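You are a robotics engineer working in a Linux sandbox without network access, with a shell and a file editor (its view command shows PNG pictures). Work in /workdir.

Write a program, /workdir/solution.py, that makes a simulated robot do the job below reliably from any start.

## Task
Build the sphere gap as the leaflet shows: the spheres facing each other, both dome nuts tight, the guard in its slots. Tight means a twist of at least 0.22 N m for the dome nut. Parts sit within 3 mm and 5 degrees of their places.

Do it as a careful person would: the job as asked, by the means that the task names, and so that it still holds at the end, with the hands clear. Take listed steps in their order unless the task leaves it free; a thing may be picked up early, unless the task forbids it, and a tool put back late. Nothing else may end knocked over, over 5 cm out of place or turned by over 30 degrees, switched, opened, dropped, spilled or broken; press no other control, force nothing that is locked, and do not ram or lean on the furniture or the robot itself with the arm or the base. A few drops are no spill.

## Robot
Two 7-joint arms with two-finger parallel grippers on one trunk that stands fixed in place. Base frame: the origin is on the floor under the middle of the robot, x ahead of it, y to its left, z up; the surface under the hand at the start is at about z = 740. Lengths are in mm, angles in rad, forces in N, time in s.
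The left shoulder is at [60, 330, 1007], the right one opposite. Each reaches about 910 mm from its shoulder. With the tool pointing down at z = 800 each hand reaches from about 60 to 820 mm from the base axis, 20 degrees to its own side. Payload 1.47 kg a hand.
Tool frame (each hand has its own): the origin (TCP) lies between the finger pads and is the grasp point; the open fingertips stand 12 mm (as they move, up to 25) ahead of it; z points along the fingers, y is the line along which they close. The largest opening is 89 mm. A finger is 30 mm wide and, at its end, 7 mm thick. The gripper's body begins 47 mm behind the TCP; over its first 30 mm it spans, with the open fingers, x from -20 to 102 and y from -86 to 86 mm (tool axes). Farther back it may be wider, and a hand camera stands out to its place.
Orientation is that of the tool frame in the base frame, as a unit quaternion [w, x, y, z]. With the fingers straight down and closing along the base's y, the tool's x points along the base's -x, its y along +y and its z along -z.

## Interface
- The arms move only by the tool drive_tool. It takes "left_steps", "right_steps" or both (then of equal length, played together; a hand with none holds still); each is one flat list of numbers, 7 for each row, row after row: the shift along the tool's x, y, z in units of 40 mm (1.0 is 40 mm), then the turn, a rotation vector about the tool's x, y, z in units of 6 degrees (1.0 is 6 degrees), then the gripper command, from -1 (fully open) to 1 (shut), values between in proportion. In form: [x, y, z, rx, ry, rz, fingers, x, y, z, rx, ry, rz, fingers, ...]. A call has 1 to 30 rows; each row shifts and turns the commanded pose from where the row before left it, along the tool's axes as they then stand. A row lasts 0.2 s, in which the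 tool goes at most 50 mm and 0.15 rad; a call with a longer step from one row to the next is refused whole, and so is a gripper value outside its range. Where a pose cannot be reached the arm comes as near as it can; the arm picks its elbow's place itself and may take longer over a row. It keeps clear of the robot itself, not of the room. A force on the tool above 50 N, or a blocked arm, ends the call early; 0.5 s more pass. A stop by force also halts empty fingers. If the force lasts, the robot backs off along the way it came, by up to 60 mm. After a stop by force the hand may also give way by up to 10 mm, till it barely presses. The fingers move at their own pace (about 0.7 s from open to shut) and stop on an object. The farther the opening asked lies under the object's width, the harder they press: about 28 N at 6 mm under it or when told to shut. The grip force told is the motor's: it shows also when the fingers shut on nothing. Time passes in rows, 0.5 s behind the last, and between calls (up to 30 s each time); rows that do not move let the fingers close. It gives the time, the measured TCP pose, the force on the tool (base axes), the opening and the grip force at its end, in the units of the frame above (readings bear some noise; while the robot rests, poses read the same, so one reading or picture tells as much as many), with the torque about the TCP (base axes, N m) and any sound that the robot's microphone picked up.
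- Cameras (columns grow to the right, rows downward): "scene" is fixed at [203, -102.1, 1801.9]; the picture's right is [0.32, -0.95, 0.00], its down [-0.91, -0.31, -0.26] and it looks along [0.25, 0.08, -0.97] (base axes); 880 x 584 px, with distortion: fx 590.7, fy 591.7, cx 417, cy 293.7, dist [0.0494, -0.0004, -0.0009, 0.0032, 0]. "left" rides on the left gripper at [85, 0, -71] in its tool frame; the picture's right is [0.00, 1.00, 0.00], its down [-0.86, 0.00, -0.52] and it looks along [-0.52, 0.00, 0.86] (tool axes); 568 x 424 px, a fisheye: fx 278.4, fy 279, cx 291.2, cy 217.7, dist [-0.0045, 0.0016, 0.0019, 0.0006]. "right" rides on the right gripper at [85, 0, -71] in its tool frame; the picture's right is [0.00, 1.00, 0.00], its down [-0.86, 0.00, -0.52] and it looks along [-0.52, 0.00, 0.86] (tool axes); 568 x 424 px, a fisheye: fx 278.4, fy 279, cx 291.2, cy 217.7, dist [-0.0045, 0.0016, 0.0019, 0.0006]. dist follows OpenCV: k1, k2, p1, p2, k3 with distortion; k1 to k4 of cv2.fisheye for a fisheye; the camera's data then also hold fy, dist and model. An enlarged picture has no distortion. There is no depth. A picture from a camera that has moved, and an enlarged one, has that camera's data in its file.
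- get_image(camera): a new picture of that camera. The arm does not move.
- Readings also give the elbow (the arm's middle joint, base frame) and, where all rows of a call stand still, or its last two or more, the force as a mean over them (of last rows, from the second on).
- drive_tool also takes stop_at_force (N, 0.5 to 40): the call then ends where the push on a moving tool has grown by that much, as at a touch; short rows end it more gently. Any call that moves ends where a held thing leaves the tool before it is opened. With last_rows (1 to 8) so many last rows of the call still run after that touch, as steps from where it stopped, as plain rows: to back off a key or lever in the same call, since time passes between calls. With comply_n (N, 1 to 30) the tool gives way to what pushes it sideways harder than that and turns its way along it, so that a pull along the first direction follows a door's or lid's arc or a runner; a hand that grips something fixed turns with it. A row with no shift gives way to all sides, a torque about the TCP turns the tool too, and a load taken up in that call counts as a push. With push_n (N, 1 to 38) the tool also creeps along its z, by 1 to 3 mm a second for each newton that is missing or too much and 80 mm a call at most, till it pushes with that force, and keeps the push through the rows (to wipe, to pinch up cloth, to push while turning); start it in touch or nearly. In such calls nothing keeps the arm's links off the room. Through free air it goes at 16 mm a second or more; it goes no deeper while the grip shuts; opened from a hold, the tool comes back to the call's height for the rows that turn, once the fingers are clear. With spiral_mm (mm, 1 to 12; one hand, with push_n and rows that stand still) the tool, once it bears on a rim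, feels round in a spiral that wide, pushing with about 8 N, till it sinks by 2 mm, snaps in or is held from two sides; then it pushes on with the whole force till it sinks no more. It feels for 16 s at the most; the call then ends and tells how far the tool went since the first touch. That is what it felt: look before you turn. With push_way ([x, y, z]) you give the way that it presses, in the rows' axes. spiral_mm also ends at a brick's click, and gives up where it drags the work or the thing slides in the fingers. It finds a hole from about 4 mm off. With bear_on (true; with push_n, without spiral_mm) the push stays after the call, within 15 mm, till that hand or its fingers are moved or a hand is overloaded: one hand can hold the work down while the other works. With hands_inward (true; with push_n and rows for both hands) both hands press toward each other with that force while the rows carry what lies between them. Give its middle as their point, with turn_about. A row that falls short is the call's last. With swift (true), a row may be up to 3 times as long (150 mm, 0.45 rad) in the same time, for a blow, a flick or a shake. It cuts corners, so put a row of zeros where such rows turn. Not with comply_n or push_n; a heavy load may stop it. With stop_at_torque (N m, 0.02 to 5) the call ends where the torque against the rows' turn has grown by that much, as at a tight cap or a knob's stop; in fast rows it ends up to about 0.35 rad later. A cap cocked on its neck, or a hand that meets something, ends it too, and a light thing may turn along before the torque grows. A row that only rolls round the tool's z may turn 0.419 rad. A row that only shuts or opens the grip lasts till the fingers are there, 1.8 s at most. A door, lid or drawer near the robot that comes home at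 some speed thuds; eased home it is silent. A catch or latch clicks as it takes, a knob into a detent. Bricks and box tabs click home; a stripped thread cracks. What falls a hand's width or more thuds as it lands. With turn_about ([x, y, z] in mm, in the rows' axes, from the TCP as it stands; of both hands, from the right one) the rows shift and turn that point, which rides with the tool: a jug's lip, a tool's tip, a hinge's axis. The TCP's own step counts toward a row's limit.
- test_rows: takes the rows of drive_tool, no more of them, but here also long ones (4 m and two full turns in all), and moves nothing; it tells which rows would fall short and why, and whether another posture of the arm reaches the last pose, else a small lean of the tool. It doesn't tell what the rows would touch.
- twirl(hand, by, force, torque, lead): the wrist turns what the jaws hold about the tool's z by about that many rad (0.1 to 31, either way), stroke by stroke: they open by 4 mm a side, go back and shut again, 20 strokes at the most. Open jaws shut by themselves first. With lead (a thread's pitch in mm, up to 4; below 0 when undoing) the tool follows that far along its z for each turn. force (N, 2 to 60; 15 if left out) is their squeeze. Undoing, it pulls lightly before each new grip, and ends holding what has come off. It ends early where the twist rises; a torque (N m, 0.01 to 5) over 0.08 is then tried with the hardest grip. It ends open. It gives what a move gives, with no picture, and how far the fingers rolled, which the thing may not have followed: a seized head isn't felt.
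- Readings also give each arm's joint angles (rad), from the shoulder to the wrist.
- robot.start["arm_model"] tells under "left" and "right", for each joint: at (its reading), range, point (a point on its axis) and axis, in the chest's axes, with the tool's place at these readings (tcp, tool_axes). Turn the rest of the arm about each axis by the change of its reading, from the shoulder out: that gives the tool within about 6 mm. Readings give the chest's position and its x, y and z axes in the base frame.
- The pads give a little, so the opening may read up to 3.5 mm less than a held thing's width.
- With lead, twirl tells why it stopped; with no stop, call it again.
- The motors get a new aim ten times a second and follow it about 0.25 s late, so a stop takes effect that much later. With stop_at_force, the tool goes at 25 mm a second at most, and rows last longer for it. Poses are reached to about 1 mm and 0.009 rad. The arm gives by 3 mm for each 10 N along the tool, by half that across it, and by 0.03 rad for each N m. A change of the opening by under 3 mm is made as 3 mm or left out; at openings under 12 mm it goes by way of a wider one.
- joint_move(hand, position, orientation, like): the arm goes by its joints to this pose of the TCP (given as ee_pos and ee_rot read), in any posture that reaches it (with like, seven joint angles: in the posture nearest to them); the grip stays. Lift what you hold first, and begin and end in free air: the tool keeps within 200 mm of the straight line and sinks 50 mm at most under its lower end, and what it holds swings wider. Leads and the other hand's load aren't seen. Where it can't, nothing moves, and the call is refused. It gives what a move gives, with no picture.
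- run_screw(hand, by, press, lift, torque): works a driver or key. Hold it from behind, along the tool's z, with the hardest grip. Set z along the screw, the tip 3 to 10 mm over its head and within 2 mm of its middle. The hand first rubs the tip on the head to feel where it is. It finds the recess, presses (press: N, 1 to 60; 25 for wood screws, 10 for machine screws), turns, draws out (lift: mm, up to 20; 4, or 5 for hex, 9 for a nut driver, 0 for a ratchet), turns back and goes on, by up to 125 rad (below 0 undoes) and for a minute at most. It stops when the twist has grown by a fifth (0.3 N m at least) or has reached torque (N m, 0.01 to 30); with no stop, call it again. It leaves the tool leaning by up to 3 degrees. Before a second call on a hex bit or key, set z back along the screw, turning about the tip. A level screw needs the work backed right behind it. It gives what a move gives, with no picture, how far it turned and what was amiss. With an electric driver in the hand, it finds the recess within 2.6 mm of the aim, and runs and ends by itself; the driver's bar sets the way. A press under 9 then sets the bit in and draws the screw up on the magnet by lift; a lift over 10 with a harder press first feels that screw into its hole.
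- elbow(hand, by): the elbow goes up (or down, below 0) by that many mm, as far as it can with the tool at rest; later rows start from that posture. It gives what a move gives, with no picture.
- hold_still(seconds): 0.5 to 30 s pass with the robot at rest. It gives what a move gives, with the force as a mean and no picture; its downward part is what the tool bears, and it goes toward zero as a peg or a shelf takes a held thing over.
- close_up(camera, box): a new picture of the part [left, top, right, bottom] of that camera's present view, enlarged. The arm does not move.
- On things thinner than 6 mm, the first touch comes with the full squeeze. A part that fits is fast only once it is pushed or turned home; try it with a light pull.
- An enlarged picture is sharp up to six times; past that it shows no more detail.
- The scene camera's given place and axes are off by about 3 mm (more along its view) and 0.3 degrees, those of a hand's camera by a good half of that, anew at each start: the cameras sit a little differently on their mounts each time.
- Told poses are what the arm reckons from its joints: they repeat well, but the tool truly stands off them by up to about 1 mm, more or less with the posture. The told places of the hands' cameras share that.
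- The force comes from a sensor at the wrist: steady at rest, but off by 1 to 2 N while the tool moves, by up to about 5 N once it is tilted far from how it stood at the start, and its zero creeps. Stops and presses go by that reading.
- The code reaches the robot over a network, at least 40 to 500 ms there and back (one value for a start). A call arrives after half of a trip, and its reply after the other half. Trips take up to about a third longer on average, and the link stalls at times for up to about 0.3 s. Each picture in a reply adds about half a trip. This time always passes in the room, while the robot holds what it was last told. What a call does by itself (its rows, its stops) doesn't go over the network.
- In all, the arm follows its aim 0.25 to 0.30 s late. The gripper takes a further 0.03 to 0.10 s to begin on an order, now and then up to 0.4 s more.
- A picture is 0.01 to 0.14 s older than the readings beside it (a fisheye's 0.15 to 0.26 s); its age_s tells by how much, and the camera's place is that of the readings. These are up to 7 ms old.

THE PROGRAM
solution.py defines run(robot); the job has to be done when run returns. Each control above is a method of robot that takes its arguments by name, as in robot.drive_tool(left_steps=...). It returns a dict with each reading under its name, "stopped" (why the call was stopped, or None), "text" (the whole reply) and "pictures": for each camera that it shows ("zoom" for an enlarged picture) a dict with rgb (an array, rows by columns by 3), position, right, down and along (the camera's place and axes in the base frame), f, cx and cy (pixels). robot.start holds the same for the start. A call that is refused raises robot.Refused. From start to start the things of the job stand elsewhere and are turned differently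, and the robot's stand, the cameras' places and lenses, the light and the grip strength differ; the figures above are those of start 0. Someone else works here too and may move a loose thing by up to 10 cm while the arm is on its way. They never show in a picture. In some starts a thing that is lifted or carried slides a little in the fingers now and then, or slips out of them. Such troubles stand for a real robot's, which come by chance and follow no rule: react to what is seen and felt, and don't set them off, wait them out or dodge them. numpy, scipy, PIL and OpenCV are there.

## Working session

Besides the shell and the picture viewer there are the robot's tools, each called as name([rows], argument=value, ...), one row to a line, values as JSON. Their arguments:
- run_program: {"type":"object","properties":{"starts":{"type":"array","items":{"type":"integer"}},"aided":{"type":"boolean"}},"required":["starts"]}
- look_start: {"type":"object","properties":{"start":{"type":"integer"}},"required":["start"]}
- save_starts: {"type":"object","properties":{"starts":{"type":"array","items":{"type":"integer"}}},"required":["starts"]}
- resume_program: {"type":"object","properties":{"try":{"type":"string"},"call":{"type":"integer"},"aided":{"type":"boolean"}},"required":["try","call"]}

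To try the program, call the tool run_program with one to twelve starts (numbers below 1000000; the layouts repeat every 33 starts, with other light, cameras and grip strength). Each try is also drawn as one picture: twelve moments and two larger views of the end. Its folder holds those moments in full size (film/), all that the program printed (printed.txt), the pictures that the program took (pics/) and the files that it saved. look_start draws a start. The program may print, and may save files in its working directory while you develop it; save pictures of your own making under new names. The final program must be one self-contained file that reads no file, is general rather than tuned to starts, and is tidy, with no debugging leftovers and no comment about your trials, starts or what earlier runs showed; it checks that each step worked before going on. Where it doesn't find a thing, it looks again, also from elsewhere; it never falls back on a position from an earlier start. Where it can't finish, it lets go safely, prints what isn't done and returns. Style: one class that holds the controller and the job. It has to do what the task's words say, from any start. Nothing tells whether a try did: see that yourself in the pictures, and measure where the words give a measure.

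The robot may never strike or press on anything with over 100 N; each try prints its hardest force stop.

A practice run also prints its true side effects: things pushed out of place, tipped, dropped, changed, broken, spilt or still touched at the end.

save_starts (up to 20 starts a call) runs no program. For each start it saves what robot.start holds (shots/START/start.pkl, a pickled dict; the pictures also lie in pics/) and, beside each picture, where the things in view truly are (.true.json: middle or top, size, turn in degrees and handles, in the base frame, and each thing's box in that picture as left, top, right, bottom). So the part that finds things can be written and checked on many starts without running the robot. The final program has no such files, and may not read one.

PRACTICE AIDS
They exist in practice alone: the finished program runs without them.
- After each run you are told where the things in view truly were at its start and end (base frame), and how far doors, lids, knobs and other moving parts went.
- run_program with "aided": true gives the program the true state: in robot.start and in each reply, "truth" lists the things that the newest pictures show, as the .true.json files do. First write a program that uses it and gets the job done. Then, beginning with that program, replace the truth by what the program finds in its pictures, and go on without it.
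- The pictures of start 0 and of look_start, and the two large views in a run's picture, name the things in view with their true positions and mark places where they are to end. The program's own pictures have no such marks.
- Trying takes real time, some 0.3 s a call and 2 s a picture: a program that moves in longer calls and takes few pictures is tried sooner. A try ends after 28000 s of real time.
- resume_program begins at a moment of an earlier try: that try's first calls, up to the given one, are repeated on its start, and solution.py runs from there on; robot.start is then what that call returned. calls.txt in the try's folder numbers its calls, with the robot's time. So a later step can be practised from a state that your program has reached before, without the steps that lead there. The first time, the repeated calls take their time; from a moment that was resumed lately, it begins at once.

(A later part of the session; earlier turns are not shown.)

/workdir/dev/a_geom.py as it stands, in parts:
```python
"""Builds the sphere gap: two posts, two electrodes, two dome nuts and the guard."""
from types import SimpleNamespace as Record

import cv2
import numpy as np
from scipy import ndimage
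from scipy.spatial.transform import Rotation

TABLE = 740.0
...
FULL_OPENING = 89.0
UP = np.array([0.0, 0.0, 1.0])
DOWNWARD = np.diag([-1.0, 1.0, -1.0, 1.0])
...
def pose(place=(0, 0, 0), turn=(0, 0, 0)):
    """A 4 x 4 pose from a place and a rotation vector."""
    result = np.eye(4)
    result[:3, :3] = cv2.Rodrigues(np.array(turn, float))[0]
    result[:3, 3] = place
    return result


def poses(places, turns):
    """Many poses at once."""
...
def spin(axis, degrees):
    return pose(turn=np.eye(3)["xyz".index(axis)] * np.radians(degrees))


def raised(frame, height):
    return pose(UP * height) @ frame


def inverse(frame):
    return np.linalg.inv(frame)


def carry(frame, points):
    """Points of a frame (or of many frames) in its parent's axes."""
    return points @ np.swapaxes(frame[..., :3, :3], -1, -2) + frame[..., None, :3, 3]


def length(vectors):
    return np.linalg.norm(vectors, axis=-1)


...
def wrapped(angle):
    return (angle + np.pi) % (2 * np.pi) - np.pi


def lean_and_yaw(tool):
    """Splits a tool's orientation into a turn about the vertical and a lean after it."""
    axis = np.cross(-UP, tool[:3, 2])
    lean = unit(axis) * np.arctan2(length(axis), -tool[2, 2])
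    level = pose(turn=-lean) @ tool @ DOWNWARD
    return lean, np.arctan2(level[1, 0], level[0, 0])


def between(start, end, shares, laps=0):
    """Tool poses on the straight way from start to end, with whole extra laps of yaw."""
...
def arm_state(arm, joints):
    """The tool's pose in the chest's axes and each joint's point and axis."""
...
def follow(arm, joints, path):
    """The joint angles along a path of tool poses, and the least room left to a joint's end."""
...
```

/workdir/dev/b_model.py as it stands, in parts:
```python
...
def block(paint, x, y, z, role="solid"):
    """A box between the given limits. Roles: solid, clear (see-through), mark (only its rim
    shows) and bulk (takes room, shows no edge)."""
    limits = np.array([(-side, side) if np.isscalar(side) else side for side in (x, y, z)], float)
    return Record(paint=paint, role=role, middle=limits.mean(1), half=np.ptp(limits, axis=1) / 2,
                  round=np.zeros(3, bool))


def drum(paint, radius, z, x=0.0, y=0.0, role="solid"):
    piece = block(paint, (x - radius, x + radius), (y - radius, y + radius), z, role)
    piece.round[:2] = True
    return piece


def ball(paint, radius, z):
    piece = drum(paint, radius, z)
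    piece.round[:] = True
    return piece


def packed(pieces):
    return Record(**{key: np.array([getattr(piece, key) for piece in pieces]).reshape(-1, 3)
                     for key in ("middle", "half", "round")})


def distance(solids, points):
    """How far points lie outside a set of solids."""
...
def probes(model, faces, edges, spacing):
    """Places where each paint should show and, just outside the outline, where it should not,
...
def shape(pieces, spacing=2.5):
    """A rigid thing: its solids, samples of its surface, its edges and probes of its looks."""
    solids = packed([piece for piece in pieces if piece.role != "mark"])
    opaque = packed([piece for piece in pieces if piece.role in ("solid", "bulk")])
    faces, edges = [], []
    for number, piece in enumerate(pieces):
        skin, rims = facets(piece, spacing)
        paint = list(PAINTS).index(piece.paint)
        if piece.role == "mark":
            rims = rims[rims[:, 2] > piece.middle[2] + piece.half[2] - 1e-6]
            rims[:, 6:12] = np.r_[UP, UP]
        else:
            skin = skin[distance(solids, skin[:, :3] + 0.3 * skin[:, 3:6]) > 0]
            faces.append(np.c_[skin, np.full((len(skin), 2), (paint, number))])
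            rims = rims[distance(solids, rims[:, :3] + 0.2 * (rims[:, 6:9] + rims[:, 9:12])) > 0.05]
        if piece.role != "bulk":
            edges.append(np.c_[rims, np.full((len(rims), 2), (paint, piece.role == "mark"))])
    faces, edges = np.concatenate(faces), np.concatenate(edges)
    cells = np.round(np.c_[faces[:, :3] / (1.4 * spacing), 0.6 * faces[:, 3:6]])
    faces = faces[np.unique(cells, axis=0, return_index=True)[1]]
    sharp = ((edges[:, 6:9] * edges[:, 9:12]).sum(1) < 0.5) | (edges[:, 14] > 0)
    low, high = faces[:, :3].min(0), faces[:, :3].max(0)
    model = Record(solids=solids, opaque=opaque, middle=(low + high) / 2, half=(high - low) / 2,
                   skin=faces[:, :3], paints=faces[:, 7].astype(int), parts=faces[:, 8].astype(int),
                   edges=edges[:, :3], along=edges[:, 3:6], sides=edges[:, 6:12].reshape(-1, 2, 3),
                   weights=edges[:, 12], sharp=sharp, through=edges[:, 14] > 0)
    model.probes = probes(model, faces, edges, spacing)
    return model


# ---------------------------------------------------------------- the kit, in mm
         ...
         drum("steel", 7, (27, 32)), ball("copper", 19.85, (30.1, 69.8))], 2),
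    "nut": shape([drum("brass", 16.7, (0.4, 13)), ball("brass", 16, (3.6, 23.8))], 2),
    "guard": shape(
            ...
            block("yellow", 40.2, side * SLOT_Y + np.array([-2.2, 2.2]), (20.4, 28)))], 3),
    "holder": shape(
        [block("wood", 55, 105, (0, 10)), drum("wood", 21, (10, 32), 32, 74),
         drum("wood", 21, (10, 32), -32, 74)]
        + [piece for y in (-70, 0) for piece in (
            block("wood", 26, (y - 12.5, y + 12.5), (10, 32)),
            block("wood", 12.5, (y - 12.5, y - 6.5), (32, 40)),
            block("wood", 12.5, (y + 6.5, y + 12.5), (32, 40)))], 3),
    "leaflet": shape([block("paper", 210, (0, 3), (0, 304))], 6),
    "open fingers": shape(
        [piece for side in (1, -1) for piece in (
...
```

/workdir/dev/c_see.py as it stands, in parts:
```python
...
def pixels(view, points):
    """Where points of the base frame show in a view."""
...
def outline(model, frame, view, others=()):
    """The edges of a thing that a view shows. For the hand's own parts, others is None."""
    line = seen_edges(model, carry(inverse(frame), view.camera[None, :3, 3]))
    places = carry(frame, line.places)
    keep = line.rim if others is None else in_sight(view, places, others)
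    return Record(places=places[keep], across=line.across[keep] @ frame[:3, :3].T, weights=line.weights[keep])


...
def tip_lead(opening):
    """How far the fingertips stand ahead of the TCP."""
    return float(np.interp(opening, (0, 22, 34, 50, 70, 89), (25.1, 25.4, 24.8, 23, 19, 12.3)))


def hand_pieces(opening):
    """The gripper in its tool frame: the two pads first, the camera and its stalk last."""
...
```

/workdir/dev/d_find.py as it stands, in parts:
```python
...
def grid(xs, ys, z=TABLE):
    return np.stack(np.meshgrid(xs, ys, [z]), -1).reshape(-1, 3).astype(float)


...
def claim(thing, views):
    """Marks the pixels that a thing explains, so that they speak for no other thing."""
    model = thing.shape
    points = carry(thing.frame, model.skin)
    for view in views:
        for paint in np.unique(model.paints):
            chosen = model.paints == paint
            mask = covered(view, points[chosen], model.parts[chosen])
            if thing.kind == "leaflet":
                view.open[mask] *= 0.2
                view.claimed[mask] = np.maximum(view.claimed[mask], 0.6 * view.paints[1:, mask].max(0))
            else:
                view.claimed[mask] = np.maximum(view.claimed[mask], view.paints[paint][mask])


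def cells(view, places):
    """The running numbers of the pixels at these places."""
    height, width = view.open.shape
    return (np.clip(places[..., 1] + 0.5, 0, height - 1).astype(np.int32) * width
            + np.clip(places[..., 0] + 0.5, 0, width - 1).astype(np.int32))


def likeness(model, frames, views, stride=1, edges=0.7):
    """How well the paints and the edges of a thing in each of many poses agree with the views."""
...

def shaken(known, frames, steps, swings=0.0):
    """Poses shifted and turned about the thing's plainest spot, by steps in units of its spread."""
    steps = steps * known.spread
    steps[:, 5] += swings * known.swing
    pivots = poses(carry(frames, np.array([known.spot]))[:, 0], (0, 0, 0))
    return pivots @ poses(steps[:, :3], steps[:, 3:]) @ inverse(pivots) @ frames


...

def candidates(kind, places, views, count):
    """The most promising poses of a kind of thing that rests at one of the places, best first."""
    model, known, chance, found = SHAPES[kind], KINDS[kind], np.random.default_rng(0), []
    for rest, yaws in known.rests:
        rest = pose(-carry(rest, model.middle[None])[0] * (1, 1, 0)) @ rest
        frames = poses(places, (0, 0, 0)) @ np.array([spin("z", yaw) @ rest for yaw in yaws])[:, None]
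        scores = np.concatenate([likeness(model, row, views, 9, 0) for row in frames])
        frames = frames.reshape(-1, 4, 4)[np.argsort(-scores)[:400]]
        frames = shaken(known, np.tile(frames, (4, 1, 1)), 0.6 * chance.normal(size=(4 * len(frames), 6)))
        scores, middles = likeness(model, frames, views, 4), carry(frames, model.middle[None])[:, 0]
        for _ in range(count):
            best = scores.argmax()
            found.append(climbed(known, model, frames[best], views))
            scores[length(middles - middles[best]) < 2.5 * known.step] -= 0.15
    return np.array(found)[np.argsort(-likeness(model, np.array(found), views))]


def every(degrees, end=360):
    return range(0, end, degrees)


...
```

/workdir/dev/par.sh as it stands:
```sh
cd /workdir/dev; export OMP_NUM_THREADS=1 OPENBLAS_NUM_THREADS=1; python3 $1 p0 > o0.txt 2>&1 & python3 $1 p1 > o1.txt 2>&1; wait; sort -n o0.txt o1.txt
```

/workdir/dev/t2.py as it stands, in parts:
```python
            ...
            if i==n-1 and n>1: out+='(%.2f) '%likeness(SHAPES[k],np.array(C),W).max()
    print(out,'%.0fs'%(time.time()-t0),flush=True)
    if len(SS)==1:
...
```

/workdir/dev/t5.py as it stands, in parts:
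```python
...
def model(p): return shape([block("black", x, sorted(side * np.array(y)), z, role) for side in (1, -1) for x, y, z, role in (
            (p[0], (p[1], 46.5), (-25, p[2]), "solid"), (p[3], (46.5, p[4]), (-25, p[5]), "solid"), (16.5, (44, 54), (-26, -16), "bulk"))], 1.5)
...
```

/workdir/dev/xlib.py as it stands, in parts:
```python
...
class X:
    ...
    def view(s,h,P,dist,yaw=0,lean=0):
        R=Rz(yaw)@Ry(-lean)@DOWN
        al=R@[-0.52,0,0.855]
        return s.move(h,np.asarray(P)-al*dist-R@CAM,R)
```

View /workdir/pics/a.png

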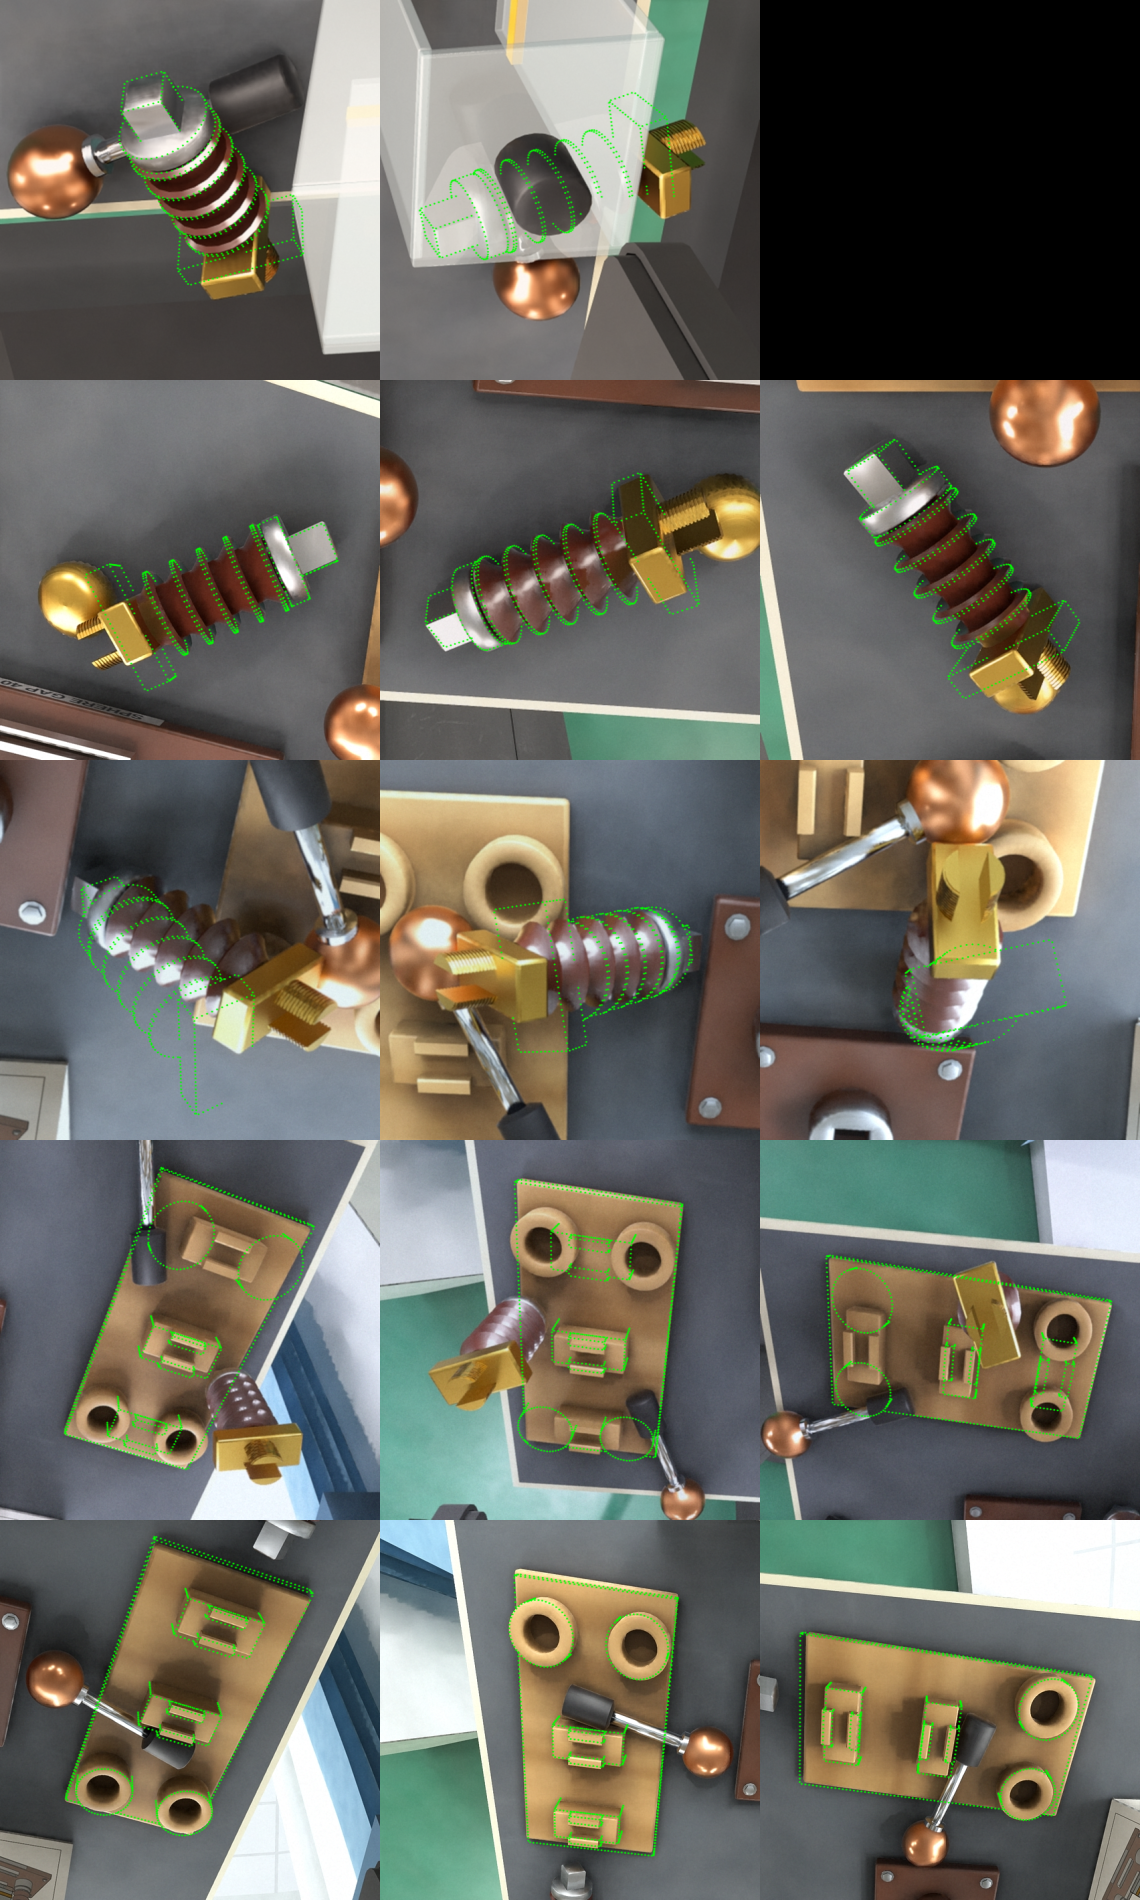

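```bash
cd /workdir/dev && python3 - <<'EOF'
b=open('b_model.py').read()
old=b[b.index('    "holder": shape('):b.index('    "leaflet": shape(')]
new='''    "holder": shape(
        [block("wood", 55, 105, (0, 10))]
        + [piece for x in (32, -32) for piece in (
            drum("wood", 21, (10, 32), x, 78), drum("black", 11.5, (20, 32), x, 78, "mark"))]
        + [piece for y in (-66, 4) for piece in (
            block("wood", 26, (y - 12.5, y + 12.5), (10, 32)),
            block("wood", 12.5, (y - 12.5, y - 6.5), (32, 40)),
            block("wood", 12.5, (y + 6.5, y + 12.5), (32, 40)))], 3),
'''
b=b.replace(old,new)
open('b_model.py','w').write(b)
d=open('d_find.py').read()
old=d[d.index('def shaken('):d.index('def candidates(')]
new='''def shaken(known, frames, steps):
    """Poses shifted and turned about the thing's plainest spot."""
    pivots = poses(carry(frames, np.array([known.spot]))[:, 0], (0, 0, 0))
    return pivots @ poses(steps[:, :3], steps[:, 3:]) @ inverse(pivots) @ frames


def climbed(known, model, frame, views):
    """The pose nearby with the best likeness; on the way the thing is tried turned all round."""
    chance, frames, tries = np.random.default_rng(0), frame[None], np.arange(72)
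    for scale in (0.8, None, 0.5, 0.3, None, 0.4, 0.2, 0.1):
        steps = (scale or 0.15) * chance.normal(size=(72, 6)) * known.spread
        if scale:
            parents = frames[tries % len(frames)]
        else:
            axis = UP if known.round else frames[0, :3, 2]
            parents = shaken(known, frames[:1], np.outer(tries * known.swing, np.r_[0, 0, 0, axis]))
        frames = np.r_[frames, shaken(known, parents, steps)]
        lowest = carry(frames, model.skin[::9])[..., 2].min(1)
        scores = likeness(model, frames, views, 2) - 0.03 * np.maximum(TABLE - 1 - lowest, 0)
        frames = frames[np.argsort(-scores)[:5]]
    return frames[0]


'''
d=d.replace(old,new)
d=d.replace("frames = shaken(known, np.tile(frames, (4, 1, 1)), 0.6 * chance.normal(size=(4 * len(frames), 6)))","frames = np.tile(frames, (4, 1, 1))\n        frames = shaken(known, frames, 0.6 * chance.normal(size=(len(frames), 6)) * known.spread)")
old=d[d.index('def every('):]
new='''def habits(step, spread, rests, spot=0, swing=5, round=False):
    """How a kind of thing is looked for: the grid's step, the spread of trials, the ways it rests
    (tilt, roll, height, yaws) and the place of its plainest spot along its axis."""
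    return Record(step=step, spread=np.array(spread), spot=(0, 0, spot), swing=np.radians(swing), round=round,
                  rests=[(raised(spin("y", tilt) @ spin("z", roll), height), range(*yaws))
                         for tilt, roll, height, yaws in rests])


KINDS = {
    "base": habits(16, (8, 8, 0, 0, 0, 0.1), [(0, 0, 0, (0, 180, 12))], swing=0),
    "leaflet": habits(24, (12, 30, 0, 0, 0, 0.06), [(30, -90, 0, (-40, 41, 8))], swing=0),
    "holder": habits(24, (12, 12, 0, 0, 0, 0.12), [(0, 0, 0, (0, 360, 15))], swing=180),
    "guard": habits(14, (7, 7, 2, 0, 0, 0.15), [(0, 0, 0, (0, 180, 15))], spot=84),
    "post": habits(16, (7, 7, 7, 0.15, 0.15, 0.2), [
        (0, 0, 4, (0, 180, 45)), (90, 45, 22, (0, 360, 24)), (50, 45, 6, (0, 360, 30))], spot=104),
    "electrode": habits(16, (7, 7, 7, 0.12, 0.12, 0.15), [
        (86, 0, 18, (0, 360, 20)), (90, 0, 34, (0, 360, 20))], spot=50, round=True),
    "nut": habits(10, (5, 5, 4, 0, 0, 0), [(0, 0, 3, (1,))], swing=0),
}
'''
d=d.replace(old,new)
open('d_find.py','w').write(d)
EOF
python3 t2.py 101 108 117 130 121 104 120 128 99 100 123
```

```text
101 b0.79 l0.67 h0.84 [!8/0>8/0] g0.75 p0.59 p0.56 (0.28) e0.75 e0.73 (0.38) n1.06 n0.89 (0.54)  9s
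108 b0.76 l0.74 h0.85 [!7/0>9/0] g0.77 p0.53 p0.42 [!4/88>3/88] (0.27) e0.68 e0.56 (0.34) n1.00 n0.95 (0.52)  9s
117 b0.72 l0.73 h0.72 g0.65 p0.62 p0.41 [!7/23>7/16] (0.28) e0.69 e0.54 (0.33) n0.99 n0.82 [!2/0>5/0] (0.50)  9s
130 b0.80 l0.77 h0.87 [!7/0>9/0] g0.72 p0.64 [!1/11>2/23] p0.57 (0.28) e0.79 e0.70 (0.39) n1.02 n0.85 (0.54)  9s
121 b0.77 l0.84 h0.92 [!9/1>10/1] g0.76 p0.65 p0.58 (0.30) e0.76 e0.74 (0.41) n1.08 n1.07 (0.55)  9s
104 b0.63 l0.70 h0.83 [!8/0>10/0] g0.75 p0.64 p0.61 (0.32) e0.73 e0.71 (0.39) n1.06 n1.02 (0.53)  9s
120 b0.65 l0.68 h0.88 [!8/1>10/0] g0.78 p0.61 p0.61 (0.26) e0.80 e0.79 (0.39) n1.08 n0.92 (0.56)  9s
128 b0.77 l0.79 h0.92 [!9/1>10/0] g0.75 p0.66 p0.51 (0.30) e0.74 e0.71 (0.38) n1.02 n0.98 (0.51)  10s
99 b0.74 l0.76 h0.93 [!8/0>8/0] g0.77 p0.67 p0.43 [!11/89>9/58] (0.30) e0.77 e0.73 (0.37) n1.06 n1.05 (0.55)  9s
100 b0.69 l0.67 h0.86 [!7/0>9/0] g0.63 p0.64 p0.46 (0.28) e0.67 e0.62 (0.35) n0.88 n0.75 (0.46)  9s
123 b0.76 l0.79 h0.90 [!8/0>9/0] g0.74 p0.58 p0.53 (0.27) e0.80 e0.69 (0.39) n1.07 n1.05 (0.56)  9s
```

```bash
cd /workdir/dev && python3 - <<'EOF'
b=open('b_model.py').read()
b=b.replace('drum("wood", 21, (10, 32), x, 78), drum("black", 11.5, (20, 32), x, 78, "mark")','drum("wood", 21, (10, 32), x, 70), drum("black", 11.5, (20, 32), x, 70, "mark")').replace("for y in (-66, 4)","for y in (-74.5, -4.5)")
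b=b.replace('''    "nut": shape([drum("brass", 16.7, (0.4, 13)), ball("brass", 16, (3.6, 23.8))], 2),''','''    "nut": shape([drum("brass", 16.7, (0.4, 13)), ball("brass", 16, (3.6, 23.8)),
                  drum("glaze", 10, (0, 1))], 2),''')
b=b.replace('''    model.probes = probes(model, faces, edges, spacing)
''','''    model.probes = probes(model, faces, edges, spacing)
    cloud = np.r_[model.edges[sharp], model.skin]
    model.cloud = cloud[np.unique(np.round(cloud / (1.7 * spacing)), axis=0, return_index=True)[1]]
''')
b=b.replace('''    "open fingers": shape(''','''    "next bench": shape([block("table", (-640, -372), (-300, 220), (0, 110))], 12),
    "open fingers": shape(''')
open('b_model.py','w').write(b)
d=open('d_find.py').read()
d=d.replace('''    for view in views:
        for paint in np.unique(model.paints):''','''    for view in views:
        rim = np.zeros(view.open.size, np.uint8)
        rim[cells(view, pixels(view, outline(model, thing.frame, view).places))] = 1
        view.steps[:, cv2.dilate(rim.reshape(view.open.shape), np.ones((3, 3), np.uint8)) > 0] *= 0.3
        for paint in np.unique(model.paints):''')
d=d.replace('''[(0, 0, 0, (0, 180, 15))], spot=84),''','''[
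        (0, 0, 0, (0, 180, 15)), (90, 90, 34, (0, 360, 20)), (90, 0, 40, (0, 360, 20))], spot=84),''')
d=d.replace('''[(0, 0, 3, (1,))], swing=0),''','''[
        (0, 0, 3, (1,)), (90, 0, 17, (0, 360, 60)), (180, 0, 24, (1,))], spot=10, round=True),''')
open('d_find.py','w').write(d)
t=open('t2.py').read()
t=t.replace("    print(out,","    pickle.dump([(t.kind,t.frame) for t in things],open(f'cache/found{s}.pkl','wb'))\n    print(out,")
open('t2.py','w').write(t)
EOF
time sh par.sh t2.py; cat xarm.py | head -c 1500
```

```text
23 b0.84 l0.65 h1.01 g0.78 p0.61 p0.54 (0.18) e0.77 e0.72 (0.12) n0.97 n0.76 (0.16)  12s
99 b0.74 l0.76 h1.00 g0.77 p0.67 p0.43 [!11/89>9/58] (0.17) e0.74 e0.71 (0.09) n1.04 n1.03 (0.17)  13s
100 b0.69 l0.67 h0.89 g0.63 p0.61 p0.44 (0.23) e0.64 e0.60 (0.12) n0.86 n0.77 (0.19)  12s
101 b0.79 l0.67 h0.88 g0.75 p0.60 p0.54 (0.20) e0.75 e0.69 (0.11) n1.05 n0.89 (0.21)  12s
102 b0.57 l0.42 h0.66 g0.62 p0.62 p0.54 (0.17) e0.61 e0.54 (0.07) n0.85 n0.71 (0.31)  13s
103 b0.76 l0.57 h0.93 g0.74 p0.63 p0.61 (0.25) e0.75 e0.64 (0.10) n1.03 n0.93 (0.18)  12s
104 b0.63 l0.70 h0.85 g0.75 p0.62 p0.60 (0.22) e0.71 e0.69 (0.10) n1.06 n1.05 (0.22)  12s
105 b0.70 l0.82 h0.93 g0.75 p0.58 p0.53 (0.18) e0.75 e0.74 (0.13) n1.00 n0.94 (0.22)  13s
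106 b0.77 l0.71 h0.96 g0.70 p0.66 p0.66 (0.35) e0.75 e0.73 (0.10) n1.00 n0.93 (0.18)  12s
107 b0.79 l0.75 h0.82 g0.68 p0.64 p0.58 (0.18) e0.61 e0.54 (0.16) n1.01 n0.98 (0.20)  13s
108 b0.76 l0.74 h0.94 g0.78 p0.52 p0.40 [!6/86>3/86] (0.18) e0.58 e0.52 (0.21) n1.03 n0.98 (0.21)  12s
109 b0.83 l0.75 h0.97 g0.74 p0.64 p0.60 (0.19) e0.82 e0.64 (0.11) n1.07 n1.06 (0.21)  13s
110 b0.59 l0.70 h0.90 g0.64 p0.61 p0.59 (0.26) e0.59 e0.58 (0.07) n0.90 n0.87 (0.21)  12s
111 b0.69 l0.77 h0.87 g0.67 p0.63 p0.55 (0.21) e0.70 e0.65 (0.10) n0.99 n0.91 (0.17)  13s
112 b0.71 l0.87 h0.98 g0.79 p0.57 p0.53 (0.19) e0.75 e0.62 (0.09) n1.07 n0.83 (0.21)  13s
113 b0.55 l0.67 h0.88 g0.71 p0.54 p0.47 (0.22) e0.68 e0.67 (0.11) n1.05 n0.86 (0.34)  13s
114 b0.74 l0.85 h1.00 g0.74 p0.67 p0.62 (0.30) e0.75 e0.74 (0.10) n1.06 n1.01 (0.27)  13s
115 b0.68 l0.85 h0.92 g0.80 p0.58 p0.55 (0.19) e0.80 e0.58 (0.11) n0.83 n0.76 (0.19)  12s
116 b0.73 l0.73 h0.96 g0.81 p0.59 p0.56 (0.22) e0.75 e0.64 (0.11) n1.07 n0.74 (0.23)  12s
117 b0.72 l0.73 h0.75 g0.65 p0.61 p0.38 [!5/23>7/11] (0.17) e0.69 e0.47 (0.13) n0.98 n0.84 [!1/0>5/0] (0.18)  13s
118 b0.62 l0.83 h0.84 g0.62 p0.68 p0.57 (0.24) e0.65 e0.63 (0.10) n1.02 n0.95 (0.39)  12s
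119 b0.75 l0.69 h0.98 g0.79 p0.63 p0.55 (0.22) e0.77 e0.67 (0.11) n1.05 n1.02 (0.23)  12s
120 b0.65 l0.68 h0.94 g0.78 p0.57 p0.54 (0.18) e0.80 e0.79 (0.11) n1.08 n0.92 (0.23)  13s
121 b0.77 l0.84 h0.96 g0.76 p0.65 p0.60 (0.20) e0.73 e0.69 (0.13) n1.08 n1.07 (0.22)  12s
123 b0.76 l0.79 h0.98 g0.74 p0.54 p0.53 (0.14) e0.79 e0.64 (0.11) n1.07 n1.07 (0.20)  13s
124 b0.65 l0.75 h0.85 g0.64 p0.61 p0.56 (0.26) e0.74 e0.51 (0.09) n1.03 n0.85 (0.20)  12s
125 b0.74 l0.83 h0.94 g0.64 p0.67 p0.55 (0.18) e0.72 e0.64 (0.10) n1.01 n1.00 (0.21)  13s
126 b0.79 l0.83 h0.86 g0.77 p0.64 p0.57 (0.18) e0.70 e0.47 (0.09) n1.05 n0.84 (0.20)  12s
127 b0.58 l0.67 h0.73 g0.73 p0.61 p0.52 (0.23) e0.64 e0.59 (0.09) n1.04 n0.98 (0.23)  12s
128 b0.77 l0.79 h0.98 g0.75 p0.66 p0.51 (0.23) e0.70 e0.70 (0.09) n0.98 n0.98 (0.18)  13s
129 b0.80 l0.73 h0.89 g0.67 p0.51 p0.50 (0.22) e0.74 e0.72 (0.10) n1.00 n0.98 (0.19)  12s
130 b0.80 l0.77 h0.96 g0.72 p0.63 [!2/18>2/23] p0.57 (0.17) e0.79 e0.62 (0.12) n1.01 n0.85 (0.19)  12s
131 b0.72 l0.77 h1.00 g0.75 p0.63 p0.62 (0.21) e0.76 e0.71 (0.11) n1.06 n1.06 (0.21)  13s
ARM_MODEL={'left': {'at': [0.98629, -0.18012, -0.46286, 1.95756, -0.08221, 1.34722, -2.59373], 'range': [[-3.05433, 3.05433], [-2.02458, 2.05949], [-3.05433, 3.05433], [-0.05236, 3.15905], [-3.05433, 3.05433], [-1.65806, 3.10669], [-3.05433, 3.05433]], 'point': [[60.0, 330.0, 0.0], [60.0, 330.0, 0.0], [31.0, 373.8, 288.3], [76.1, 348.2, 296.7], [379.0, 170.6, 295.7], [379.0, 170.6, 295.7], [443.8, 131.0, 198.7]], 'axis': [[0.0, 0.0, -1.0], [0.834, 0.5518, 0.0], [0.0989, -0.1494, -0.9838], [0.5039, 0.86, -0.08], [-0.832, 0.5082, 0.2226], [0.5213, 0.8534, 0.0001], [0.0007, -0.0006, 1.0]], 'slides': [False, False, False, False, False, False, False], 'tcp': [443.7, 131.1, 48.9], 'tool_axes': [[-1.0, 0.0005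, 0.0007], [0.0005, 1.0, 0.0006], [-0.0007, 0.0006, -1.0]]}, 'right': {'at': [1.37305, -0.59987, -0.78941, 2.11569, -0.41452, 1.48213, -2.42391], 'range': [[-3.05433, 3.05433], [-2.02458, 2.05949], [-3.05433, 3.05433], [-0.05236, 3.15905], [-3.05433, 3.05433], [-1.65806, 3.10669], [-3.05433, 3.05433]], 'point': [[60.0, -330.0, 0.0], [60.0, -330.0, 0.0], [27.5, -492.2, 241.8], [70.0, -469.6, 262.7], [352.3, -264.6, 303.3], [352.3, -264.6, 303.3], [409.6, -214.6, 206.4]], 'axis': [[0.0, 0.0, 1.0], [-0.9805, 0.1965, 0.0], [-0.1109, -0.5535, 0.8254], [-0.5754, 0.713, 0.4008], [0.7505, 0.655, -0.0878], [-0.6576, 0.7534, -0.0005], [0.0009, 0.0001, -1.0]], 'slides': [False, False, False, False, False, False, False], 'tcp': [409.8, -214.6, 56.6], 'tool_axes': [[-1.0, 0.0001, -0.0009], [
real	3m57.331s
user	7m32.679s
sys	0m2.529s
```

```bash
cd /workdir/dev && cat > e_plan.py <<'EOF'


# ---------------------------------------------------------------- where things belong

STEPS = {"post": 2, "electrode": 2, "nut": 2, "guard": 1}
POST_SEAT, ROD_HEIGHT, NUT_HEIGHT, NUT_TRAVEL, GUARD_SEAT = 16.0, 111.0, 120.0, 4.0, 14.0
ENTRY = {"post": 18.0, "electrode": 18.0, "nut": 4.0, "guard": 9.0}


def thing(kind, frame, fixed=False, model=None):
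    """Something on the bench. A fixed one is not to be moved: furniture or a part in its seat."""
    return Record(kind=kind, shape=model or SHAPES[kind], frame=frame, fixed=fixed, tight=False)


def middle_of(item):
    return carry(item.frame, item.shape.middle[None])[0]


def tilt_of(axes):
    """The angle in degrees between the vertical and these directions."""
    return np.degrees(np.arccos(np.clip(axes[..., 2], -1, 1)))


def seats(kind, base, things):
    """Where parts of a kind belong, each place with the thing that bears it there."""
    if kind == "guard":
        return [Record(frame=raised(base.frame, GUARD_SEAT), bearer=base)]
    found = []
    for side in (1, -1):
        socket = base.frame @ pose((side * SOCKET_X, 0, POST_SEAT)) @ spin("z", 90 + side * 90)
        if kind == "post":
            found.append(Record(frame=socket, bearer=base))
        for post in things:
            if kind != "post" and post.kind == "post" and post.fixed and sits(post, socket):
                top = post.frame @ spin("z", 180 * (post.frame[:3, 0] @ socket[:3, 0] < 0))
                rod = pose(UP * ROD_HEIGHT) @ spin("y", 90)
                found.append(Record(frame=top @ (rod if kind == "electrode" else pose(UP * NUT_HEIGHT)), bearer=post))
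    return found


def sits(part, frame, slack=1.0):
    """Whether a part is at the given place, allowing for its symmetry and a nut's travel."""
    off = inverse(frame) @ part.frame
    if part.kind == "nut":
        off[2, 3] -= np.clip(off[2, 3], -NUT_TRAVEL, 0)
    turned = 0 if KINDS[part.kind].round else np.degrees(np.arcsin(min(abs(off[1, 0]), 1)))
    return length(off[:3, 3]) < 4 * slack and max(tilt_of(off[:3, 2]), turned) < 6 * slack


def open_seats(kind, base, things):
    return [seat for seat in seats(kind, base, things)
            if not any(part.kind == kind and part.fixed and sits(part, seat.frame, 2) for part in things)]


def level_roll(frame):
    """The turn about a frame's z, in degrees, that brings its y level."""
    return np.degrees(np.arctan2(frame[2, 1], frame[2, 0]))


def alike(part, frame):
    """The poses in which a part looks as it does in the given one."""
    if KINDS[part.kind].round:
        rolls = level_roll(frame) - level_roll(part.frame) + np.arange(0, 360, 15)
    else:
        rolls = np.array([0, 180])
    return frame @ poses((0, 0, 0), np.outer(np.radians(rolls), UP))


def parking(part, base, things):
    """Free places on the table where a part can rest, as poses with their costs."""
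    spots = carry(base.frame, grid(np.arange(-280, 281, 20), np.arange(-60, 161, 20), 0))
    others = [item for item in things if item is not part]
    outlines = cKDTree(np.concatenate([carry(item.frame, item.shape.cloud)[:, :2] for item in others]))
    costs = (length(spots - middle_of(part)) + length(spots - base.frame[:3, 3])) / 250
    costs += (np.maximum(110 - outlines.query(spots[:, :2])[0], 0) / 30) ** 2
    costs[length(spots - base.frame[:3, 3]) < 130] = np.inf
    found = []
    for spot, cost in zip(spots[np.argsort(costs)[:30:3]], np.sort(costs)[:30:3]):
        for rank, (rest, _) in enumerate(KINDS[part.kind].rests[:2 if part.kind in ("nut", "guard") else 1]):
            rest = pose(-carry(rest, part.shape.middle[None])[0]) @ rest
            rest = raised(rest, -carry(rest, part.shape.skin)[:, 2].min())
            for yaw in range(0, 360, 20):
                frame = pose(spot) @ spin("z", yaw) @ rest
                points = carry(frame, part.shape.cloud[::5])
                on_table = (np.abs(carry(inverse(base.frame), points)[:, :2] - (0, 40)) < (310, 160)).all()
                if on_table and outlines.query(points[:, :2])[0].min() > 20:
                    found.append(Record(frame=frame, bearer=None, cost=cost + 8 * rank))
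    return found


# ---------------------------------------------------------------- room for the hand

MARGINS = {"base": 2.0, "holder": 2.5, "leaflet": 10.0, "next bench": 3.0, "hand": 20.0}
HOVER, TRAVEL_HEIGHT, MOST_TILT = 70.0, TABLE + 225, 62.0

# Along the part's axis, width, ways round it, pitches, depths on the pads, cost, good for seating.
ALL_ROUND = range(0, 360, 15)
GRIPS = {
    "post": [(98.5, 24.0, (0, 180), (0, 15, 30, 45), (7.5,), 0.0, True),
             (98.5, 52.0, (90, 270), (0, 15, 30), (9,), 1.5, True),
             (62.3, 37.6, ALL_ROUND, (45, 60, 90, 120), (9, 13), 1.0, False)],
    "electrode": [(-45.0, 23.6, ALL_ROUND, (-90, -75, -105, -60, -120), (9, 6), 0.0, True),
                  (2.0, 9.6, ALL_ROUND, (-90, -70, -110), (9,), 1.5, False)],
    "nut": [(9.5, 33.4, ALL_ROUND, (0, 15, 30), (7, 3.5), 0.0, True),
            (8.0, 33.4, ALL_ROUND, (50, 90, 130), (6,), 1.0, False)],
    "guard": [(137.0, 68.0, (0, 180), (0, 15, 30), (12,), 0.0, True),
              (158.0, 22.0, ALL_ROUND, (0, 25, 45, 90), (7,), 3.0, False)],
}


def grips_on(part, seating):
    """The ways to hold a part: the tool's pose in the part's frame, the width and a cost."""
    found = []
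    for along, width, ways, pitches, depths, cost, good in GRIPS[part.kind]:
        first = level_roll(part.frame) if ways is ALL_ROUND else 0
        for way, pitch, depth in product(ways, sorted({*pitches, *-np.array(pitches)}), depths):
            tool = (pose(UP * along) @ spin("z", first + way) @ spin("y", pitch) @ DOWNWARD
                    @ pose(UP * (depth - tip_lead(width))))
            tilt = tilt_of(-(part.frame @ tool)[:3, 2])
            if tilt < MOST_TILT and (good or not seating):
                found.append(Record(tool=tool, width=width, depth=depth, cost=cost + (tilt / 25) ** 2
                                    + 0.3 * (pitch not in pitches) + 0.7 * (depth != depths[0])))
    return sorted(found, key=lambda grip: grip.cost)


@lru_cache(maxsize=None)
def hand_solids(width, opening, swept=0.0):
    """The room that the hand takes between two openings, and as it backs off by swept mm."""
    solids = packed(hand_pieces(width) + (hand_pieces(opening)[:10] if opening != width else []))
    solids.middle[:, 2] -= swept / 2
    solids.half[:, 2] += swept / 2
    return solids


def scenery(things):
    """Things as points, with the margin that is to be kept from each thing and from the table."""
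    clouds = [carry(item.frame, item.shape.cloud) for item in things]
    margins = [MARGINS.get(item.kind, 2.0 if item.fixed else 4.0) for item in things]
    return Record(points=np.concatenate(clouds), margins=np.array(margins + [1.5]),
                  owners=np.repeat(np.arange(len(things)), [len(cloud) for cloud in clouds]),
                  loose=np.array([not item.fixed for item in things] + [False]))


def gaps(solids, frame, scene, far=40.0):
    """The gap between solids in a frame and each thing of a scene; the table comes last."""
    local = (scene.points - frame[:3, 3]) @ frame[:3, :3]
    low, high = (solids.middle - solids.half).min(0), (solids.middle + solids.half).max(0)
    near = ((local > low - far) & (local < high + far)).all(1)
    result = np.full(len(scene.margins), far)
    np.minimum.at(result, scene.owners[near], distance(solids, local[near]))
    drop = solids.half * np.abs(frame[2, :3])
    drop = length(drop * solids.round) + (drop * ~solids.round).sum(1)
    result[-1] = (carry(frame, solids.middle)[:, 2] - drop).min() - TABLE
    return result


def crowding(solids, frame, scene):
    """A cost for how near solids come to things; infinite within a margin."""
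    room = gaps(solids, frame, scene) / scene.margins - 1
    return np.inf if room.min() < 0 else 0.6 * np.minimum(scene.margins, 5) @ np.maximum(1 - room / 3, 0) ** 2


def picks(part, scene, seating):
    """The grips for which there is room round a part, the cheapest first."""
    found, itself = [], scenery([part])
    for grip in grips_on(part, seating):
        tool, options = part.frame @ grip.tool, []
        if len(found) > 12 and grip.cost > np.median([pick.cost for pick in found]) + 3:
            break
        if gaps(hand_solids(grip.width, grip.width), tool, itself, 2.0)[0] < -0.8:
            continue
        for spare, cost in ((20, 0.0), (11, 1.5)):
            opening = min(grip.width + spare, FULL_OPENING)
            if gaps(hand_solids(opening, opening, HOVER), tool, itself, 5.0)[0] > 3.5:
                options.append((cost + crowding(hand_solids(grip.width, opening, HOVER), tool, scene), opening))
        if options and min(options)[0] < np.inf:
            found.append(Record(**{**vars(grip), "cost": grip.cost + min(options)[0]}, opening=min(options)[1]))
    return sorted(found, key=lambda pick: pick.cost)


# ---------------------------------------------------------------- ways for the arm

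def backed(tool, by):
    return tool @ pose(-UP * by)


def leg(arm, joints, start, end):
    """The straight way between two tool poses that the arm can go, or None."""
    swing = wrapped(lean_and_yaw(end)[1] - lean_and_yaw(start)[1])
    for laps in (0, -int(np.sign(swing))):
        extent = length(end[:3, 3] - start[:3, 3]) + 120 * abs(swing + 2 * np.pi * laps)
        path = between(start, end, np.linspace(0, 1, 3 + int(extent / 16)), laps)
        reached, room = follow(arm, joints, path[::-3][::-1])
        if room > 0.12:
            return Record(path=path, laps=laps, joints=reached, end=end)
    return None


def forearm_is_clear(arm, joints, scene):
    points = carry(arm.chest, arm_state(arm, joints)[1])
    line = np.r_[np.linspace(points[3], points[5], 6), points[6:]]
    return line[:, 2].min() > TABLE + 70 and length(scene.points[::3, None] - line).min() > 70


def stays_clear(bodies, path, scene, spare=None):
    """Whether bodies that ride with the tool keep clear along a path: by spare mm more than the
    margins or, without that, no less than they do at the path's lower end."""
    for solids, offset in bodies:
        if spare is None:
            lowest = path[0] if path[0, 2, 3] < path[-1, 2, 3] else path[-1]
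            least = np.minimum(gaps(solids, lowest @ offset, scene) - 1.5, scene.margins)
        else:
            least = scene.margins + spare
        if any((gaps(solids, tool @ offset, scene) < least).any() for tool in path):
            return False
    return True


def route(arm, joints, start, end, bodies, scene, lifts=(0, 0), height=0.0):
    """A way up, across and down again as three legs, as near to the given height as may be."""
    floors = start[2, 3] + lifts[0], end[2, 3] + lifts[1]
    tops = np.arange(min(floors), max(*floors, TABLE + 370), 18.0)
    for top in tops[np.argsort(np.abs(tops - height - 5))]:
        corners = [start] + [raised(tool, max(top, floor) - tool[2, 3])
                             for tool, floor in zip((start, end), floors)] + [end]
        if not all(stays_clear(bodies, corner[None], scene, 12) for corner in corners[1:3]):
            continue
        legs = []
        for one, other in zip(corners, corners[1:]):
            legs.append(leg(arm, legs[-1].joints if legs else joints, one, other))
            if legs[-1] is None:
                break
        if legs[-1] is None:
            if top > height:
                height = -np.inf if height > min(floors) else None
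            if height is None:
                return None
        elif stays_clear(bodies, legs[1].path, scene, 12):
            upright = [between(one.path[0], one.end, np.linspace(0, 1, 3 * len(one.path))) for one in legs[::2]]
            return legs if all(stays_clear(bodies, path, scene) for path in upright) else None
    return None


def within_reach(arm, tools):
    """A quick test for poses that the arm may be able to reach."""
    wrists = carry(tools, np.array([(0, 0, -247.0)]))[..., 0, :]
    return length(wrists - carry(arm.chest, arm.points[:1])[0]) < 715


def set_downs(arm, part, grip, places, scene, count):
    """The best ways to set a part, held by a grip, at one of the places."""
    frames = np.concatenate([alike(part, place.frame) for place in places])
    owners = np.repeat(np.arange(len(places)), len(frames) // len(places))
    tools, start = frames @ grip.tool, part.frame @ grip.tool
    tilts = tilt_of(-tools[:, :3, 2])
    costs = (np.array([getattr(place, "cost", 0.0) for place in places])[owners] + (tilts / 25) ** 2
             + 0.2 * (1 - tools[:, :3, 0] @ start[:3, 0]) + length(tools[:, :3, 3] - start[:3, 3]) / 400)
    costs[(tilts > MOST_TILT) | ~within_reach(arm, tools)] = np.inf
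    solids, found = hand_solids(grip.width, min(grip.width + 12, FULL_OPENING), HOVER), []
    for index in np.argsort(costs)[:count]:
        if costs[index] < np.inf:
            cost = costs[index] + crowding(solids, tools[index], scene)
            if cost < np.inf and (gaps(part.shape.solids, frames[index], scene) > 4)[scene.loose].all():
                found.append(Record(place=places[owners[index]], frame=frames[index], cost=cost))
    return sorted(found, key=lambda option: option.cost)


def carrying(arm, joints, part, grip, option, scene):
    """The legs on which a held part goes to its place, if the hand can also leave it there."""
    start, end = part.frame @ grip.tool, option.frame @ grip.tool
    bodies = [(hand_solids(grip.width, grip.width), np.eye(4)), (part.shape.solids, inverse(grip.tool))]
    legs = route(arm, joints, start, end, bodies, scene, (25, ENTRY[part.kind] + 15))
    if legs and forearm_is_clear(arm, legs[-1].joints, scene) and leg(arm, legs[-1].joints, end, backed(end, HOVER)):
        return legs
    return None


def fetching(arm, joints, tool, part, grip, scene, everything):
    """The legs on which the empty hand gets to hover before a part, and its joints at the part."""
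    goal = part.frame @ grip.tool
    bodies = [(hand_solids(grip.opening, FULL_OPENING), np.eye(4))]
    legs = route(arm, joints, tool, backed(goal, HOVER), bodies, everything, height=TRAVEL_HEIGHT)
    last = legs and leg(arm, legs[-1].joints, backed(goal, HOVER), goal)
    return (legs, last.joints) if last and forearm_is_clear(arm, last.joints, scene) else (None, None)
EOF
python3 - <<'EOF'
a=open('/workdir/dev/a_geom.py').read()
a=a.replace('''from types import SimpleNamespace as Record
''','''from functools import lru_cache
from itertools import product
from types import SimpleNamespace as Record
''').replace("from scipy import ndimage\n","from scipy.spatial import cKDTree\n")
open('/workdir/dev/a_geom.py','w').write(a)
EOF
python3 -c "
from lib import *
print({k:len(m.cloud) for k,m in SHAPES.items()})"; sed -n 1,12p ../runs/015_start2/calls.txt | cut -c1-200
```

```text
{'base': 3640, 'post': 1528, 'electrode': 846, 'nut': 322, 'guard': 2176, 'holder': 2517, 'leaflet': 1236, 'next bench': 1003, 'open fingers': 1036}
1 2.9 s drive_tool
2 4.1 s drive_tool
3 4.9 s drive_tool
4 5.8 s drive_tool
5 5.8 s close_up
6 8.8 s drive_tool
7 9.6 s drive_tool
8 10.4 s drive_tool
9 10.5 s close_up
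10 13.4 s drive_tool
11 14.2 s drive_tool
12 15.1 s drive_tool
```

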